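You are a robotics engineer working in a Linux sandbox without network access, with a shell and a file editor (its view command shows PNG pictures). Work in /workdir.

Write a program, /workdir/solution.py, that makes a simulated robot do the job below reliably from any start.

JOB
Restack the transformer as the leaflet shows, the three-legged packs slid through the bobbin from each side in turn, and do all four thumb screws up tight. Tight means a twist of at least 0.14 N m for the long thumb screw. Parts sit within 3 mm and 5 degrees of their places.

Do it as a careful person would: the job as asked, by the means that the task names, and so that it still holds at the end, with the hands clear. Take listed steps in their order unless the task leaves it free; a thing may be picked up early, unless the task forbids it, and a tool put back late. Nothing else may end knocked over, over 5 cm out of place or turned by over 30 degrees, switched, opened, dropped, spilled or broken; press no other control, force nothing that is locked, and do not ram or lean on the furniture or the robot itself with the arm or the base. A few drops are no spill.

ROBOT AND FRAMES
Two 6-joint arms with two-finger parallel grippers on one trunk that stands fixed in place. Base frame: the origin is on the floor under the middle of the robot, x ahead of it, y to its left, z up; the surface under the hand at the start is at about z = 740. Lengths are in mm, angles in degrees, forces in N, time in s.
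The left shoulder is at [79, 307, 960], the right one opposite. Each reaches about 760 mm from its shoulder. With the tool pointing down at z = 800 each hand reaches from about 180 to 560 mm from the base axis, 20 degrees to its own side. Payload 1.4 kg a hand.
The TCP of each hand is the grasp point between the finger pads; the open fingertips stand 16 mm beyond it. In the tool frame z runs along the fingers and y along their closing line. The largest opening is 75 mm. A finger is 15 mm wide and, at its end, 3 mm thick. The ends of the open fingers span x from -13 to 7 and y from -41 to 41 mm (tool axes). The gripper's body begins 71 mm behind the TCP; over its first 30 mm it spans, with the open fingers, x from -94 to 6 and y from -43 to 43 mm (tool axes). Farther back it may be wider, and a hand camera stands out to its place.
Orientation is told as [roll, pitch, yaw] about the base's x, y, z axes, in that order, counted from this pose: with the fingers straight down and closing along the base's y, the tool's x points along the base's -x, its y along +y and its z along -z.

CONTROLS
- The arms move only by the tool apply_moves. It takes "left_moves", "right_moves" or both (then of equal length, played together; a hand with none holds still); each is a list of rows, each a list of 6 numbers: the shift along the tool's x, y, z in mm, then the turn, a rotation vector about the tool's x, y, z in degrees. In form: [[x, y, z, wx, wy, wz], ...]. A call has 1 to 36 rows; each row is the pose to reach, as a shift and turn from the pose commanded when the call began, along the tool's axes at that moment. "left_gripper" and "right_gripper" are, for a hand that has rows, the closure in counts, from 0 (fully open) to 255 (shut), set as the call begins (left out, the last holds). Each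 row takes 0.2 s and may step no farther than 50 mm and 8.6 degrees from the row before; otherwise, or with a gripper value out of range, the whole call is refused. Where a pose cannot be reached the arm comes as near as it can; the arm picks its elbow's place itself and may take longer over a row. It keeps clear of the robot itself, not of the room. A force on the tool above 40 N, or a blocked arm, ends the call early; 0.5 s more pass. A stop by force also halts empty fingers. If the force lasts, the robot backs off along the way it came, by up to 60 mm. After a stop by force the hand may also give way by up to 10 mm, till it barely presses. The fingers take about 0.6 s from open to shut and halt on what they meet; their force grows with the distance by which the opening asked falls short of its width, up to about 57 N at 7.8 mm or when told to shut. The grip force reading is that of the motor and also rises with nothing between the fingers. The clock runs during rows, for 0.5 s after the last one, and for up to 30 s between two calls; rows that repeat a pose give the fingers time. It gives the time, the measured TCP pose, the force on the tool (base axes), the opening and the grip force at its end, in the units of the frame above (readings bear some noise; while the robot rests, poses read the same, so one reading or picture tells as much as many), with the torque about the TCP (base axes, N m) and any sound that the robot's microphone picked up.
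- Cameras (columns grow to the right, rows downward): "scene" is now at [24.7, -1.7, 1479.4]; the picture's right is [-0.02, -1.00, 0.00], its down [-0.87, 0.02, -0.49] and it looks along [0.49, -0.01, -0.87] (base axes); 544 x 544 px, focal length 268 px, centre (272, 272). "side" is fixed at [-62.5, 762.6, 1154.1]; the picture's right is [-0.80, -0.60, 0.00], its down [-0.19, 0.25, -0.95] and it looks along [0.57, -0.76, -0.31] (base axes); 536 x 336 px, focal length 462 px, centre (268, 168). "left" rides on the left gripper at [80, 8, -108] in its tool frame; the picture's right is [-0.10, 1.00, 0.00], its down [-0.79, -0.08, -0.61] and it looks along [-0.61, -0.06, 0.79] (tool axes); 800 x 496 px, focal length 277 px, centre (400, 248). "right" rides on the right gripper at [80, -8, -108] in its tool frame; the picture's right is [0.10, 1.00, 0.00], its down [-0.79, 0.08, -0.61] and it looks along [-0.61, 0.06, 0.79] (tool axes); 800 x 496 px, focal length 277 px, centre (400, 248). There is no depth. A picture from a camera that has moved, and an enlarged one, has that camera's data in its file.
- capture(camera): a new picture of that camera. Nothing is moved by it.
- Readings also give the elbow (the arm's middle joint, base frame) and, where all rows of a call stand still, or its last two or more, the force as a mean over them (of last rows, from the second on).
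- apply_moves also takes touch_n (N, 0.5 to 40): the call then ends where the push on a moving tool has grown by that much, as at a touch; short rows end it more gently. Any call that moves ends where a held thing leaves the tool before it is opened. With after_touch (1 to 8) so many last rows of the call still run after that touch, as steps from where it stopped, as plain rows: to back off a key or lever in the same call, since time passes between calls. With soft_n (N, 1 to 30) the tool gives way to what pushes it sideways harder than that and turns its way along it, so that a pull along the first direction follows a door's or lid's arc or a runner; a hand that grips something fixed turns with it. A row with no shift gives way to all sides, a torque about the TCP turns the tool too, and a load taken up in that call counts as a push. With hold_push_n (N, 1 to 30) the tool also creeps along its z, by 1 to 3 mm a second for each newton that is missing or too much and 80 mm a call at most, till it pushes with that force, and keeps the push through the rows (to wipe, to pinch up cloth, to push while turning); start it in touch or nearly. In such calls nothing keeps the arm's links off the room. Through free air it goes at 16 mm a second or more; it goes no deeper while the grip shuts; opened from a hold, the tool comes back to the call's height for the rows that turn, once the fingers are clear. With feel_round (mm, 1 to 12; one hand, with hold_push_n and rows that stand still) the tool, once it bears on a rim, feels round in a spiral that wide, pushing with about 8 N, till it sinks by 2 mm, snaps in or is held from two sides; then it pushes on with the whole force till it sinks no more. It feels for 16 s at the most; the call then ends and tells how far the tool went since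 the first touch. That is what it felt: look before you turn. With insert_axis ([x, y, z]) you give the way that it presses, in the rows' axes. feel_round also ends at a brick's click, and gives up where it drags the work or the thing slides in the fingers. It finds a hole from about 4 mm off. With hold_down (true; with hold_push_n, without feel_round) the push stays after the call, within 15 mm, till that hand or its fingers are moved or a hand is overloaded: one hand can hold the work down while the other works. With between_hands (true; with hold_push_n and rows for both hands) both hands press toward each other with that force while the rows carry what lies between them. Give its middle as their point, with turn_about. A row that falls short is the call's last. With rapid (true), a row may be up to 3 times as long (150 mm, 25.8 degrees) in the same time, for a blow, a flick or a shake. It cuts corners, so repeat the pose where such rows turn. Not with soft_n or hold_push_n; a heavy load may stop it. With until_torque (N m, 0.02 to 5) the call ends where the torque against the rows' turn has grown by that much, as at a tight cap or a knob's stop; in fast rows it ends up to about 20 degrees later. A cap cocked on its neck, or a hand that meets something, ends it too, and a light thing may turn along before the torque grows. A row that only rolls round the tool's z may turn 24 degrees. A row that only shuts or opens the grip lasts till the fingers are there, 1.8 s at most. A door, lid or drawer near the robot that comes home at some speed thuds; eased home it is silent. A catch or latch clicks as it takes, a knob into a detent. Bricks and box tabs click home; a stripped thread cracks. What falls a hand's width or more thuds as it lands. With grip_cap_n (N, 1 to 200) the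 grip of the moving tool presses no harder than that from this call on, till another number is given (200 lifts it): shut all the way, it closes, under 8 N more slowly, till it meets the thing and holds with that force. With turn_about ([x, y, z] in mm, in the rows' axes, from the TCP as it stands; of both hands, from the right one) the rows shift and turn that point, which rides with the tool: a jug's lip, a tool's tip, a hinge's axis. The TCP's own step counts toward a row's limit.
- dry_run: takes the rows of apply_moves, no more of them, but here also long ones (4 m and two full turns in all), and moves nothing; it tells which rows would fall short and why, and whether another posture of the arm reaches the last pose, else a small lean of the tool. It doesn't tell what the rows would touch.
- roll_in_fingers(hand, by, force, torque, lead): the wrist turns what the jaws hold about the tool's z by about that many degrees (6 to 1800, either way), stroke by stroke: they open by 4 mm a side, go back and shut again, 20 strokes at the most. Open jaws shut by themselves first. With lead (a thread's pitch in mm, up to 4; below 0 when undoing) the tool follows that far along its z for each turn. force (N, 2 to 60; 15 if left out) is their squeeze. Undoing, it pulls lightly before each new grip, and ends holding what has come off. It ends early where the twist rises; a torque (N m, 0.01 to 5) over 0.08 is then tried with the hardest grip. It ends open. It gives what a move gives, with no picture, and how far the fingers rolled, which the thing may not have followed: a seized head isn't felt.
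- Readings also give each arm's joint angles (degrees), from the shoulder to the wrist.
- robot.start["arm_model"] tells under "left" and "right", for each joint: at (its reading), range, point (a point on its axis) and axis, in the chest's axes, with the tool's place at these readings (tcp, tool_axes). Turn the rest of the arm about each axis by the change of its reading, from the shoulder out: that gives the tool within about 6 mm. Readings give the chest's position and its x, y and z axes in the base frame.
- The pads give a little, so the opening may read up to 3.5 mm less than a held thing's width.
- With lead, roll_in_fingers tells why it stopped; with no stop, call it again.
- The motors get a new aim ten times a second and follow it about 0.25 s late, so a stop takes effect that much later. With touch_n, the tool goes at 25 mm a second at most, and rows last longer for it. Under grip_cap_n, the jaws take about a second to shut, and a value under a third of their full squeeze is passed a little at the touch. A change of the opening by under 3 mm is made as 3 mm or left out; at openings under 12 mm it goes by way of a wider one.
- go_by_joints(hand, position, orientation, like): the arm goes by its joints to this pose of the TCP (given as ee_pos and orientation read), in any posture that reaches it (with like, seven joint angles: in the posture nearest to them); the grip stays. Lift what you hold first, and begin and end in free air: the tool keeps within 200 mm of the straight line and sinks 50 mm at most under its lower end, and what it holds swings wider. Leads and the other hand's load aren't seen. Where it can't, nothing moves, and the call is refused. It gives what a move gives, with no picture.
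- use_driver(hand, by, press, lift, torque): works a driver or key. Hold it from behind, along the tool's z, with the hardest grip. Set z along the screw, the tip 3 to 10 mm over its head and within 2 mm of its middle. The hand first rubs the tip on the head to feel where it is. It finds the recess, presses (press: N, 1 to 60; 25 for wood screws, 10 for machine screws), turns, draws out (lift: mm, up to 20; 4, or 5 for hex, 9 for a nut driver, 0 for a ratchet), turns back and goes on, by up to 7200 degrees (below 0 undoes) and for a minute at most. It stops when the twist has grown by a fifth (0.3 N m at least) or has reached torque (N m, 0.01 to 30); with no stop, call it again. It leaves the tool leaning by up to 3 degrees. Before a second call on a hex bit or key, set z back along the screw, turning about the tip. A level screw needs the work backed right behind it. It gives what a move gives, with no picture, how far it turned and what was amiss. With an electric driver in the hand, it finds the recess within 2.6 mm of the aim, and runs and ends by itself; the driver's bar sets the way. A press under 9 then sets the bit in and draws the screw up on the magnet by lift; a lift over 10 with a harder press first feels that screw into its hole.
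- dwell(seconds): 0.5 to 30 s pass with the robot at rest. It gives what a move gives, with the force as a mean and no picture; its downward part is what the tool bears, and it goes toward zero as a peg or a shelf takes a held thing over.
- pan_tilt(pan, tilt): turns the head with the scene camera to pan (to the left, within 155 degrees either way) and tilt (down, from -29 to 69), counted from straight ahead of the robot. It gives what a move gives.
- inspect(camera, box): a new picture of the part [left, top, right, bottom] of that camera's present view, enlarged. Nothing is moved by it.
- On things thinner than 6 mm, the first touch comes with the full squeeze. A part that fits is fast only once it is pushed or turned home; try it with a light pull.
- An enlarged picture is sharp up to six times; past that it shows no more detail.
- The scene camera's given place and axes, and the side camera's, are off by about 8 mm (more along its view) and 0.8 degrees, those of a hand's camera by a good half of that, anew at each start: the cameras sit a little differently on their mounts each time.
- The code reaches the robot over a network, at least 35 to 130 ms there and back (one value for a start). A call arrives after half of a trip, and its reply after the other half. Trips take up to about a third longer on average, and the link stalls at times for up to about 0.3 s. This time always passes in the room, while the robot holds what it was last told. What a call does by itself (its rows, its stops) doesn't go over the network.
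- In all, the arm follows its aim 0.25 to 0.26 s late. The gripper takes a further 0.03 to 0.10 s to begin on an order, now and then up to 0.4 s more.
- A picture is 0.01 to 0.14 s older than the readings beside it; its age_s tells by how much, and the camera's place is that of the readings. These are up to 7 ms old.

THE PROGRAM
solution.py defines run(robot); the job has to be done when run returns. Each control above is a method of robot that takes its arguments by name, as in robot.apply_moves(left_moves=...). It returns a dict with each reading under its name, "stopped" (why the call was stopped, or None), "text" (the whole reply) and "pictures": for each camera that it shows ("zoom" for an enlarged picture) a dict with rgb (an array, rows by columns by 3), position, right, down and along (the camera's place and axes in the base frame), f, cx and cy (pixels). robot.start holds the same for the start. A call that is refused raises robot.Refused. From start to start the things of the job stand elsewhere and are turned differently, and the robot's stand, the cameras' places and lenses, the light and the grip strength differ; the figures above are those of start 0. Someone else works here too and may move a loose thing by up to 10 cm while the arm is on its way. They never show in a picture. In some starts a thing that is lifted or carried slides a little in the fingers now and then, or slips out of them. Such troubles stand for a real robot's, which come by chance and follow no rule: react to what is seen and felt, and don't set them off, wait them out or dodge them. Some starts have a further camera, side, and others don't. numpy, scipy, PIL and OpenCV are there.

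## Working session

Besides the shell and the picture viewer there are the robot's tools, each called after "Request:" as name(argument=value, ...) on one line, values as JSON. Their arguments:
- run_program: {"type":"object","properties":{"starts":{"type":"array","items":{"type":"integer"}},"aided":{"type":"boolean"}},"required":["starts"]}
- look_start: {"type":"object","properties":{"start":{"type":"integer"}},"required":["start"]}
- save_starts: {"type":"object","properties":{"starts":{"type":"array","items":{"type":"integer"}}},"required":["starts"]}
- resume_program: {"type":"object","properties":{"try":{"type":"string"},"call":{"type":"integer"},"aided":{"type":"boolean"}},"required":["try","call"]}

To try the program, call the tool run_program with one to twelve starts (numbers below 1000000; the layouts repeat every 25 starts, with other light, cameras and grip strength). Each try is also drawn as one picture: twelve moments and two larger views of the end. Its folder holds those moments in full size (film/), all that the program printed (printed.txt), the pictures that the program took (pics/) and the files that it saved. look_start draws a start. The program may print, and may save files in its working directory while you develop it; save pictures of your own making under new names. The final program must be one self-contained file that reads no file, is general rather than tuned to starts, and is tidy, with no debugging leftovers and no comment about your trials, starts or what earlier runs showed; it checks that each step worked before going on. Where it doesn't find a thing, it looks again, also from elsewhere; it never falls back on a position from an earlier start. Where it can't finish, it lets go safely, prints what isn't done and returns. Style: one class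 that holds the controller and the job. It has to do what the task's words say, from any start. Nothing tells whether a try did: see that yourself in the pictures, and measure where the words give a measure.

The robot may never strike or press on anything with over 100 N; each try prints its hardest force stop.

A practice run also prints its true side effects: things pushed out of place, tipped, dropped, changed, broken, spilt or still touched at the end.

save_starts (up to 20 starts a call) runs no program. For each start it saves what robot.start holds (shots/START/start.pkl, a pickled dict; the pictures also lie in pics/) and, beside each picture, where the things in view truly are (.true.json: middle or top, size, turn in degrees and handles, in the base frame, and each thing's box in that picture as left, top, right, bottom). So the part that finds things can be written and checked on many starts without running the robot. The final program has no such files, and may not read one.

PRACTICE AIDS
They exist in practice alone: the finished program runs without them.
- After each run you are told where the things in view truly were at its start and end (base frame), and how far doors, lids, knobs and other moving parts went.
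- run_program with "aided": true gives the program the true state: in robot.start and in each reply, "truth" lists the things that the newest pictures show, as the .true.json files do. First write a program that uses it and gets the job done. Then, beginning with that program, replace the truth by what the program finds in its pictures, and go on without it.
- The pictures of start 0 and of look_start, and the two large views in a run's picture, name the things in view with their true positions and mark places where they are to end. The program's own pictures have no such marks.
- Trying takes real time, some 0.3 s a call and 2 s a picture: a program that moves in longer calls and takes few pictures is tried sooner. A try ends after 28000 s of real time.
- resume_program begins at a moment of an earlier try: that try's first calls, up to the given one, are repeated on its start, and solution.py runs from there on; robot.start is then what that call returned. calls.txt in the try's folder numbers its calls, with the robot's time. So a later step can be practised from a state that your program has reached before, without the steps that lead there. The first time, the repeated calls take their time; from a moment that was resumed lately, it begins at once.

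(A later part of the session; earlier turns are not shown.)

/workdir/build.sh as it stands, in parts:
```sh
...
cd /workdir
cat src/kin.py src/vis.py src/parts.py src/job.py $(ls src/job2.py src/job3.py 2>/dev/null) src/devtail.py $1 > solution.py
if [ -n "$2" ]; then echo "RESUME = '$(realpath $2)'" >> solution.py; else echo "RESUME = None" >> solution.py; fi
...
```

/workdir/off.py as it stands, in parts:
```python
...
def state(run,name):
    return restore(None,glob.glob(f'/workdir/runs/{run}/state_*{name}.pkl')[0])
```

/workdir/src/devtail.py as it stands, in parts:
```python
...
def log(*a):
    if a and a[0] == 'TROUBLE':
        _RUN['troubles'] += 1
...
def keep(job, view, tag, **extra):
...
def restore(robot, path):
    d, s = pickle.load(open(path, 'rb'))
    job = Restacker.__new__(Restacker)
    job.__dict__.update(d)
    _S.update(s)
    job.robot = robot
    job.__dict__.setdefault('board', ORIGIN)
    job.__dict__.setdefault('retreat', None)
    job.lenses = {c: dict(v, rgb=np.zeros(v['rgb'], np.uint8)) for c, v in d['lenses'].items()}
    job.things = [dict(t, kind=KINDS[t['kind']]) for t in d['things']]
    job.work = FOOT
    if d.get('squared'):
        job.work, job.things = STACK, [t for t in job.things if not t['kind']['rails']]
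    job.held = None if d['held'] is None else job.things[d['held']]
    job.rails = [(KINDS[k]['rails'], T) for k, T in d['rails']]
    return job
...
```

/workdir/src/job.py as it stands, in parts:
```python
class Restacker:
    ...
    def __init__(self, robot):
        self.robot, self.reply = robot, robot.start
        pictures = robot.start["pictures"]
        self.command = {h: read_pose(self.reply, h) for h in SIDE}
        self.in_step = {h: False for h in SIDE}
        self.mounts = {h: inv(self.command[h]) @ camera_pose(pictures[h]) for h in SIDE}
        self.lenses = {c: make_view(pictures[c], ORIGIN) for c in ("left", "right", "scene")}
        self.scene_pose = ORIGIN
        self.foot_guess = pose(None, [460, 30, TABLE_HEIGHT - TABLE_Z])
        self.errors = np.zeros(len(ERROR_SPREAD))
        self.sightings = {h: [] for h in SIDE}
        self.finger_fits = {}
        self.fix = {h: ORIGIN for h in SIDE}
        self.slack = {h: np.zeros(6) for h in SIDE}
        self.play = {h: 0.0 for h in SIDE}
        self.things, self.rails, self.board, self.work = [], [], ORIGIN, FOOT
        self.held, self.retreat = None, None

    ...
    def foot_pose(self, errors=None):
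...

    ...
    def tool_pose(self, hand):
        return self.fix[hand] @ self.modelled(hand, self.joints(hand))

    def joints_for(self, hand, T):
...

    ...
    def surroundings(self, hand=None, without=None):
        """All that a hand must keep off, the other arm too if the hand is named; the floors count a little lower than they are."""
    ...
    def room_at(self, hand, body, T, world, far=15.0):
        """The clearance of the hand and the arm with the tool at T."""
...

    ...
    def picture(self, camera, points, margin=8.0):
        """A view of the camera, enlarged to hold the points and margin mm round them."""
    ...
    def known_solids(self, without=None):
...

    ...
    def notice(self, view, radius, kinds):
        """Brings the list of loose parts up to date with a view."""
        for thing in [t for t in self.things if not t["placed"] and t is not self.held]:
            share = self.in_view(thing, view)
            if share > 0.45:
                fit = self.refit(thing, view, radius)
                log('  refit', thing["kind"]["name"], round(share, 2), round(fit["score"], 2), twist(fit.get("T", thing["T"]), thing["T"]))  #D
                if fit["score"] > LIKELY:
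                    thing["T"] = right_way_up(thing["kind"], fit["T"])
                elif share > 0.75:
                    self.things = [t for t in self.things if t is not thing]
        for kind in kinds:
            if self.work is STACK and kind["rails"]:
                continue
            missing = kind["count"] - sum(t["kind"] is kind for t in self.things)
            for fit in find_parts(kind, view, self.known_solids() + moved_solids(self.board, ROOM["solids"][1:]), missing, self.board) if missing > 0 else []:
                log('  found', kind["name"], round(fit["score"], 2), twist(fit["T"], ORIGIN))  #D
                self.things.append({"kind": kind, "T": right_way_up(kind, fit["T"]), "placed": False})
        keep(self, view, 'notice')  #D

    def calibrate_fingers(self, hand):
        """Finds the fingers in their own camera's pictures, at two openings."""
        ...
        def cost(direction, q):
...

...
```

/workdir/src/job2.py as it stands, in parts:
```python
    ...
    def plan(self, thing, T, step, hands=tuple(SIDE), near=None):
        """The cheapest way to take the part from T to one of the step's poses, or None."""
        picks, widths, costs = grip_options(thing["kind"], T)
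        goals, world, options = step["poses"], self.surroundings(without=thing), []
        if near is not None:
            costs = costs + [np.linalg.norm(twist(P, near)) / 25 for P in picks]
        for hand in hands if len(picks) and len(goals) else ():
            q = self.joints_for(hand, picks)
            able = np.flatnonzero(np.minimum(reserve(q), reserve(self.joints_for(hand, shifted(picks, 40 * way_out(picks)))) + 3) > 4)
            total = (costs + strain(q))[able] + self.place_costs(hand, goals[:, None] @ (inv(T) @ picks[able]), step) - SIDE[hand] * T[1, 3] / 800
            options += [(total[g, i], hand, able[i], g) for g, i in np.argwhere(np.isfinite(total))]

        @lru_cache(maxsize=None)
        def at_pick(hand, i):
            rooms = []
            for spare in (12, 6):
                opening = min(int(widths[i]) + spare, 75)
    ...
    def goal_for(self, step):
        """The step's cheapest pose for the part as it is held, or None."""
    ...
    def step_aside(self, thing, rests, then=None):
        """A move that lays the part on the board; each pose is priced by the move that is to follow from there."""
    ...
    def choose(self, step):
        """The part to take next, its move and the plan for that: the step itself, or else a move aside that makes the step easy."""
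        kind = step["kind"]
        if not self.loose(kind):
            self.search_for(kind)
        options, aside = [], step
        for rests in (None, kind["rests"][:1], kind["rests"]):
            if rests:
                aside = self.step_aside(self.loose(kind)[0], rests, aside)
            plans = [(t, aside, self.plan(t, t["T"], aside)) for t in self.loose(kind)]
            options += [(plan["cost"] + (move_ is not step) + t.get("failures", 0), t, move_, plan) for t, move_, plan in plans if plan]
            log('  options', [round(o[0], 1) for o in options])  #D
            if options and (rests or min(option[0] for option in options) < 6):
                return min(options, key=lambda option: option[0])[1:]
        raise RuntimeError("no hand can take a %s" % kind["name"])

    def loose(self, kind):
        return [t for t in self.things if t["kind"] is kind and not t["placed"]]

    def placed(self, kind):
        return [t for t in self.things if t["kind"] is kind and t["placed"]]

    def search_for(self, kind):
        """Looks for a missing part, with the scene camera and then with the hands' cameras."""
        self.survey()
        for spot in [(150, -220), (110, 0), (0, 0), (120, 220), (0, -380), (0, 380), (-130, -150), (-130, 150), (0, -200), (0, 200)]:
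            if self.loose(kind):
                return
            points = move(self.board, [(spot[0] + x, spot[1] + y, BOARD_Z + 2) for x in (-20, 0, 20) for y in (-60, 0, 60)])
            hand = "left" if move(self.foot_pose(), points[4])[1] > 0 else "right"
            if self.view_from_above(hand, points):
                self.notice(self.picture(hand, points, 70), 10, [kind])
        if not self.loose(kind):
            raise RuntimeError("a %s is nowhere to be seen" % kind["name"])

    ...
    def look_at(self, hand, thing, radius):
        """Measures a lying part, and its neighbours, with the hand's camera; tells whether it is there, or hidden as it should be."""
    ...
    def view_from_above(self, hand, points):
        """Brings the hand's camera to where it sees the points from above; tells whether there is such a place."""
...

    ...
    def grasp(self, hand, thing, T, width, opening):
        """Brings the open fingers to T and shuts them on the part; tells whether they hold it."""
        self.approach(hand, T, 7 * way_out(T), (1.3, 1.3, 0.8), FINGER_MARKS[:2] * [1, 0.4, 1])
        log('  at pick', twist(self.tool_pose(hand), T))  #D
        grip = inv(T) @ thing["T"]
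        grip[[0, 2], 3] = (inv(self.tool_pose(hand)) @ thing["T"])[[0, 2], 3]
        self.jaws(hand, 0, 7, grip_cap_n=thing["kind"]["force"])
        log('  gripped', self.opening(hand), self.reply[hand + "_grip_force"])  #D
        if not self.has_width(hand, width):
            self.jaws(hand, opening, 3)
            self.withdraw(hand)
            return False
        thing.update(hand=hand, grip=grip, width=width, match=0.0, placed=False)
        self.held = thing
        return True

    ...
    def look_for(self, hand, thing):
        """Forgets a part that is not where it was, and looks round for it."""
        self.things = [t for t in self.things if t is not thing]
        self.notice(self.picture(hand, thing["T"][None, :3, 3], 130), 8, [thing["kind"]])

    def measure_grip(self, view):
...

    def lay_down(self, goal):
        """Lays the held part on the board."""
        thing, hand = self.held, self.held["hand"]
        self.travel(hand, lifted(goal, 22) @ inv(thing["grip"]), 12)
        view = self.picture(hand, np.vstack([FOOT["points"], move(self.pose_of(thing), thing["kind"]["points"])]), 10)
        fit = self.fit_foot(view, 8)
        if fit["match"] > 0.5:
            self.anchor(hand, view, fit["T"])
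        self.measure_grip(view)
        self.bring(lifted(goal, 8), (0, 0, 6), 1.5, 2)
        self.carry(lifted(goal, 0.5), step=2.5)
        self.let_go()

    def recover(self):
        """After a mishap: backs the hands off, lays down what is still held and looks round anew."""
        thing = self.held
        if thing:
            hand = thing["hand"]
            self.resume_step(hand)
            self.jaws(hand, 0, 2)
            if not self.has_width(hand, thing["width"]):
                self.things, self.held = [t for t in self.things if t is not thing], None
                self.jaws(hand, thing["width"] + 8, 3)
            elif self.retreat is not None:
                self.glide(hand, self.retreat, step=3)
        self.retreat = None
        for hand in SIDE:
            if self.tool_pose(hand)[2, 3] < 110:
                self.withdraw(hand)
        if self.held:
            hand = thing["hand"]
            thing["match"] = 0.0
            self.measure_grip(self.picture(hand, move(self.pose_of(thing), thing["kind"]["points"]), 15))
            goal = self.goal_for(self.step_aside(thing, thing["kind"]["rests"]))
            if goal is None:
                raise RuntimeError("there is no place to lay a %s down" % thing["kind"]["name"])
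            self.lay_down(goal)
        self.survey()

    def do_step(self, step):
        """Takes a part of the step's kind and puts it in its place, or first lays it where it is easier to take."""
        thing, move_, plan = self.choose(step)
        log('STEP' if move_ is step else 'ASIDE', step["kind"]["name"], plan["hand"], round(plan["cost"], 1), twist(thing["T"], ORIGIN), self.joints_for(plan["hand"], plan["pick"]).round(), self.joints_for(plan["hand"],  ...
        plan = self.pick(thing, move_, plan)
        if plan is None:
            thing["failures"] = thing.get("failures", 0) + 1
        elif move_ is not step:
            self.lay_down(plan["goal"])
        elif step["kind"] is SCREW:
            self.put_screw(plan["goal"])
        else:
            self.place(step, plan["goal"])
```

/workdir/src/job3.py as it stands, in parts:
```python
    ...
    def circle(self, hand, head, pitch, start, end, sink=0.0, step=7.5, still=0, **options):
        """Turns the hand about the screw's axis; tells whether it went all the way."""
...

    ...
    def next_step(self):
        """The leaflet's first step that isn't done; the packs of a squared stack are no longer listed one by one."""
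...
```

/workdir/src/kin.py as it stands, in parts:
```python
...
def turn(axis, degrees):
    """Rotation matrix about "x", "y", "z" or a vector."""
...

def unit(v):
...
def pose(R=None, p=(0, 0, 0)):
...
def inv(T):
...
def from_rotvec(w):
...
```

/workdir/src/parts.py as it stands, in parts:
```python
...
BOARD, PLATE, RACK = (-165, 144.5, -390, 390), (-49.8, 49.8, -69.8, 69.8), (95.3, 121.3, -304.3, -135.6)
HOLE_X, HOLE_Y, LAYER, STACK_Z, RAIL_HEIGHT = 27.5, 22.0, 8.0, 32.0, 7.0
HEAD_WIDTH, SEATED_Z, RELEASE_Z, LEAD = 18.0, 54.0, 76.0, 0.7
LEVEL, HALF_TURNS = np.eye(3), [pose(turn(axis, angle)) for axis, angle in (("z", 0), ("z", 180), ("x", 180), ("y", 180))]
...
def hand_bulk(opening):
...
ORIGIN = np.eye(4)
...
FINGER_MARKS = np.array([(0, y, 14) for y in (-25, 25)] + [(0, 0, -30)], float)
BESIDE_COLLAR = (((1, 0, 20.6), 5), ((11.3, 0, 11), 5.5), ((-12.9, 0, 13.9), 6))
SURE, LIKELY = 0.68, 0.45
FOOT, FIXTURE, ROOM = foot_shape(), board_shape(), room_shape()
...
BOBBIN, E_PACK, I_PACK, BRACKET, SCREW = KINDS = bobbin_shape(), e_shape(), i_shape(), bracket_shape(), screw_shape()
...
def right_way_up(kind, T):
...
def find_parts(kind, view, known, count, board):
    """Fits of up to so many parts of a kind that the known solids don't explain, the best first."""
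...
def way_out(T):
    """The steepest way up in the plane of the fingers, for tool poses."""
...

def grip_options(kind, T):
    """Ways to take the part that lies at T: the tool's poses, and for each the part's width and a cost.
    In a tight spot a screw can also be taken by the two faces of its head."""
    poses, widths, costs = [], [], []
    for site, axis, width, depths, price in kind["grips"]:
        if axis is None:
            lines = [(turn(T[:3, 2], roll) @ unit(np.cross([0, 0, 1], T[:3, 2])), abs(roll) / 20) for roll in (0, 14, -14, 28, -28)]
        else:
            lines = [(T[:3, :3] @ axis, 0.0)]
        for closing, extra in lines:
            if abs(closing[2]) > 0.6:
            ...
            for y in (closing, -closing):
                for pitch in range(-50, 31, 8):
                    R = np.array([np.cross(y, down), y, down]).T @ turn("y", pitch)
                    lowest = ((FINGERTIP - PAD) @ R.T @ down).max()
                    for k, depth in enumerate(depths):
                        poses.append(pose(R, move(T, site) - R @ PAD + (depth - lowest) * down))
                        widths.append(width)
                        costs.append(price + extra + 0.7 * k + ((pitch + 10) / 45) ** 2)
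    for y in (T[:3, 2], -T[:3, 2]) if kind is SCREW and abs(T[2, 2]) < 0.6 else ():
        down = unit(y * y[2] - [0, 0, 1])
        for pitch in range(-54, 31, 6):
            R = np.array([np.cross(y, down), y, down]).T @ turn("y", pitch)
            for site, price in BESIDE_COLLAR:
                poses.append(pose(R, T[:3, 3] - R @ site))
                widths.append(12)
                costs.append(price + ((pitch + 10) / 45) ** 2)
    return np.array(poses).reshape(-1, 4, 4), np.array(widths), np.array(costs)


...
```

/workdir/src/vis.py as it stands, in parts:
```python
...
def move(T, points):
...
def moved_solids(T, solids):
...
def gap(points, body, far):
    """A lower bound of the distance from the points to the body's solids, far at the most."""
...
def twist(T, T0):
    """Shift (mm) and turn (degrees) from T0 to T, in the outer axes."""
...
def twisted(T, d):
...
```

```bash
cd /workdir && python3 - <<'EOF'
p='src/parts.py'; s=open(p).read()
a=s.index('    for y in (T[:3, 2], -T[:3, 2]) if kind is SCREW'); b=s.index('    return np.array(poses).reshape(-1, 4, 4)')
s=s[:a]+'''    for P, price in face_grips(T) if cornered else ():
        poses.append(P)
        widths.append(HEAD_HEIGHT)
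        costs.append(price)
'''+s[b:]
s=s.replace('''def grip_options(kind, T):
    """Ways to take the part that lies at T: the tool's poses, and for each the part's width and a cost.
    In a tight spot a screw can also be taken by the two faces of its head."""''','''def face_grips(T):
    """Ways to take a screw by the two faces of its head, the fingers beside its collar: the tool's poses and their costs."""
    collar = move(T, [(x, y, z) for x, y in circle(0, 0, 3.8) for z in (-10, -13, -16)])
    for skew in (0, 9, -9, 18, -18):
        closing = turn("z", skew) @ unit(T[:3, 2] * [1, 1, 0.5])
        down = unit(closing * closing[2] - [0, 0, 1])
        for y in (closing, -closing):
            for pitch in range(-60, 10, 3):
                R = np.array([np.cross(y, down), y, down]).T @ turn("y", pitch)
                for k, site in enumerate(((11.2, 0, 11), (11.2, 0, 15), (9.6, 0, 19.2), (1, 0, 20.6))):
                    P = pose(R, T[:3, 3] - R @ site)
                    if gap(move(inv(P), collar), hand_bulk(20), 1) > -0.8:
                        yield P, 4 + abs(skew) / 7 + 0.4 * k


def grip_options(kind, T, cornered):
    """Ways to take the part that lies at T: the tool's poses, and for each the part's width and a cost."""''')
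s=s.replace('''BESIDE_COLLAR = (((1, 0, 20.6), 5), ((11.3, 0, 11), 5.5), ((-12.9, 0, 13.9), 6))
''','')
s=s.replace("HEAD_WIDTH, SEATED_Z, RELEASE_Z, LEAD = 18.0, 54.0, 76.0, 0.7","HEAD_WIDTH, HEAD_HEIGHT, SEATED_Z, RELEASE_Z = 18, 12, 54.0, 76.0")
open(p,'w').write(s)

p='src/job2.py'; s=open(p).read()
s=s.replace('''        picks, widths, costs = grip_options(thing["kind"], T)
''','''        x, y, _ = (inv(self.board) @ T)[:3, 3]
        cornered = thing["kind"] is SCREW and not step["watched"] and x > RACK[0] and RACK[2] - 35 < y < RACK[3] + 35
        picks, widths, costs = grip_options(thing["kind"], T, cornered)
''')
s=s.replace("40 * way_out(picks)))) + 3) > 4)","40 * way_out(picks)))) + 3) > (2 if cornered else 4))")
s=s.replace('''        grip[[0, 2], 3] = (inv(self.tool_pose(hand)) @ thing["T"])[[0, 2], 3]
''','''        grip[[0, 2], 3] = (inv(self.tool_pose(hand)) @ thing["T"])[[0, 2], 3]
        if thing["kind"] is SCREW and width == HEAD_HEIGHT:
            grip[:3, :3] = from_rotvec(np.degrees(np.cross(grip[:3, 2], [0, np.sign(grip[1, 2]), 0]))) @ grip[:3, :3]
''')
s=s.replace('''                return min(options, key=lambda option: option[0])[1:]
        raise RuntimeError("no hand can take a %s" % kind["name"])
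''','''                return min(options, key=lambda option: option[0])[1:]
        for thing in self.loose(kind):
            hand = self.nearer_hand(thing["T"][:3, 3])
            if not (self.view_from_above(hand, move(thing["T"], kind["points"][::4])) and self.look_at(hand, thing, 12)):
                self.look_for(hand, thing)
        raise RuntimeError("no hand can take a %s" % kind["name"])

    def nearer_hand(self, point):
        return "left" if move(self.foot_pose(), point)[1] > 0 else "right"
''')
s=s.replace('''            hand = "left" if move(self.foot_pose(), points[4])[1] > 0 else "right"
''','''            hand = self.nearer_hand(points[4])
''')
s=s.replace('''        self.things = [t for t in self.things if t is not thing]
        self.notice(self.picture(hand, thing["T"][None''','''        self.things = [t for t in self.things if t is not thing]
        self.ghosts.append(thing["T"][:3, 3])
        self.notice(self.picture(hand, thing["T"][None''')
s=s.replace('''        elif move_ is not step:
            self.lay_down(plan["goal"])
''','''        elif move_ is not step:
            self.lay_down(move_)
''')
s=s.replace('''    def lay_down(self, goal):
        """Lays the held part on the board."""
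        thing, hand = self.held, self.held["hand"]
''','''    def lay_down(self, aside):
        """Lays the held part on the board, at one of the move's poses."""
        thing, hand, goal = self.held, self.held["hand"], self.goal_for(aside)
        if goal is None:
            raise RuntimeError("there is no place to lay a %s down" % thing["kind"]["name"])
''')
s=s.replace('''            goal = self.goal_for(self.step_aside(thing, thing["kind"]["rests"]))
            if goal is None:
                raise RuntimeError("there is no place to lay a %s down" % thing["kind"]["name"])
            self.lay_down(goal)
''','''            self.lay_down(self.step_aside(thing, thing["kind"]["rests"]))
''')
open(p,'w').write(s)

p='src/job.py'; s=open(p).read()
s=s.replace("self.things, self.rails, self.board, self.work = [], [], ORIGIN, FOOT","self.things, self.ghosts, self.rails, self.board, self.work = [], [], [], ORIGIN, FOOT")
a=s.index('            missing = kind["count"] - sum('); b=s.index("        keep(self, view, 'notice')")
s=s[:a]+'''            missing = kind["count"] - sum(t["kind"] is kind for t in self.things)
            known = self.known_solids() + moved_solids(self.board, ROOM["solids"][1:])
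            fits = find_parts(kind, view, known, missing + bool(self.ghosts), self.board) if missing > 0 else []
            for fit in [f for f in fits if f["score"] > SURE or all(np.linalg.norm(f["T"][:3, 3] - p) > 8 for p in self.ghosts)][:missing]:
                log('  found', kind["name"], round(fit["score"], 2), twist(fit["T"], ORIGIN))  #D
                self.things.append({"kind": kind, "T": right_way_up(kind, fit["T"]), "placed": False})
'''+s[b:]
open(p,'w').write(s)
p='src/devtail.py'; s=open(p).read()
s=s.replace("    job.__dict__.setdefault('retreat', None)\n","    job.__dict__.setdefault('retreat', None)\n    job.__dict__.setdefault('ghosts', [])\n")
open(p,'w').write(s)
EOF
cat > t41.py <<'EOF'
exec(open('/workdir/off.py').read())
job=state('022_start0','n6')
T=twisted(ORIGIN,np.array([142.27,-162.51,-13,-53.7,68.01,62.38])); job.things.append(dict(kind=SCREW,T=T,placed=False))
t0=time.time()
t,mv,p=job.choose(job.next_step()); print(time.time()-t0,p['hand'],p['cost'],p['width'],p['opening'],job.joints_for(p['hand'],p['pick']),twist(inv(p['pick'])@T,ORIGIN),(inv(p['pick'])@T)[:3,2])
print(job.room_at('right',hand_bulk(p['opening']),p['pick'],job.surroundings(without=t),6))
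t0=time.time(); job.plan(t,T,mv,('right',),p['pick']); print(time.time()-t0)
EOF
python3 t41.py
```

```text
[   0 c 797 t1052 cpu   0]   options []
[   6 c 797 t1052 cpu   7]   options [np.float64(12.0)]
6.431708335876465 right 11.005699584703592 12 24 [15.73 73.48 37.41 36.26 96.58 20.97] [ 11.2    0.    11.   -75.44 -50.99 -38.07] [-0.17  0.99  0.02]
2.4978528802439257
2.260453224182129
```

```bash
cd /workdir && ls && wc -l src/* && cat build.sh && cat exp/m3.py
```

```text
__pycache__
build.sh
dev.py
exp
lg.sh
mont.py
off.py
pics
runs
shots
solution.py
src
start0
t1.py
t10.py
t11.py
t12.py
t13.py
t14.py
t15.py
t16.py
t17.py
t18.py
t19.py
t2.py
t20.py
t21.py
t22.py
t23.py
t24.py
t25.py
t26.py
t27.py
t28.py
t29.py
t3.py
t30.py
t31.py
t32.py
t33.py
t34.py
t35.py
t36.py
t37.py
t38.py
t39.py
t4.py
t40.py
t41.py
t5.py
t6.py
t7.py
t8.py
t9.py
tl.py
tmp
tr.py
    94 src/devtail.py
   485 src/job.py
   181 src/job0.py
   478 src/job2.py
   187 src/job3.py
   132 src/kin.py
   293 src/parts.py
   402 src/vis.py
  2252 total
#!/bin/bash
# usage: build.sh main_file [state.pkl]
cd /workdir
cat src/kin.py src/vis.py src/parts.py src/job.py $(ls src/job2.py src/job3.py 2>/dev/null) src/devtail.py $1 > solution.py
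if [ -n "$2" ]; then echo "RESUME = '$(realpath $2)'" >> solution.py; else echo "RESUME = None" >> solution.py; fi
python3 -m py_compile solution.py && python3 -m pyflakes solution.py 2>/dev/null
true
def work(job):
    mishap = False
    for _ in range(60):
        try:
            if mishap:
                job.recover()
            mishap = False
            step = job.next_step()
            if step is None:
                return
            if step['kind'] is BRACKET and job.work is not STACK:
                job.square_stack()
                job.squared = True
                checkpoint(job, 'square')
            else:
                job.do_step(step)
                if job.next_step() is None or not np.allclose(job.next_step()['poses'], step['poses']) if job.next_step() is None or job.next_step()['kind'] is step['kind'] else True:
                    checkpoint(job, 'n%d' % sum(t['placed'] for t in job.things))
        except RuntimeError as trouble:
            log('TROUBLE', trouble, truths())
            mishap = True
def tell(job, hand, T, tag):
    r = job.reply
    t = [(x['centre'][2], x['yaw'], x.get('tilt')) for x in _S['last_truth'] if 'long' in x['name'] and np.linalg.norm(np.array(x['centre'][:2]) - _S['foot'][:2] - T[:2, 3]) < 15]
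    f = [(x['centre'], x['yaw']) for x in _S['last_truth'] if 'foot' in x['name'] or 'woun' in x['name']]
    log(tag, 'tq', r[hand + '_torque'], 'F', r[hand + '_wrist_force'], 'o', r[hand + '_opening'], r[hand + '_grip_force'], 'miss', twist(job.tool_pose(hand), T), t, f, r['stopped'])
def main(job):
    work(job)
    thing = [t for t in job.things if t['kind'] is SCREW and t['placed']][1]
    hand, pitch, start, end = job.plan_strokes(thing)
    log('strokes', hand, pitch, start, end)
    head = np.r_[thing['goal'][:2, 3], 56.5]
    job.park(OTHER[hand])
    job.travel(hand, lifted(job.head_grip(head, start, pitch), 35), 12)
    job.jaws(hand, 30, grip_cap_n=200)
    job.sight_head(hand, thing)
    job.approach(hand, job.head_grip(head, start, pitch), (0, 0, 8), 1.0, tries=3)
    job.sight_head(hand, thing)
    checkpoint(job, 'athead')
    base = []
    for k in range(22):
        job.circle(hand, head, pitch, start, end, step=14, still=2, rapid=True, **closure(hand, 16.6))
        tell(job, hand, job.head_grip(head, end, pitch), 'fwd')
        base.append(job.reply[hand + '_torque'][2])
        if len(base) > 3 and abs(base[-1] - np.median(base)) > 0.07 and abs(base[-2] - np.median(base)) > 0.07:
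            break
        job.circle(hand, head, pitch, end, start, step=22, still=2, rapid=True, **closure(hand, 30))
        tell(job, hand, job.head_grip(head, start, pitch), 'back')
        if k % 4 == 3:
            job.sight_head(hand, thing)
    job.jaws(hand, 30, 3)
    job.circle(hand, head, pitch, end, start - 40, step=22, still=1, rapid=True)
    job.sight_head(hand, thing)
    checkpoint(job, 'seated')
    yaw = start - 40
    for k in range(2):
        job.circle(hand, head, pitch, yaw, yaw - 4, step=2)
        yaw -= 4
        tell(job, hand, job.head_grip(head, yaw, pitch), 'free')
    for opening in (16.6, 15.5, 14):
        job.jaws(hand, 26, 3)
        job.jaws(hand, opening, 3)
        for k in range(5):
            job.circle(hand, head, pitch, yaw, yaw - 4, step=2)
            yaw -= 4
            tell(job, hand, job.head_grip(head, yaw, pitch), 'grip%s' % opening)
    job.jaws(hand, 30, 3)
    job.sight_head(hand, thing)
    job.withdraw(hand)
BUDGET, TROUBLES = 3000, 2
```

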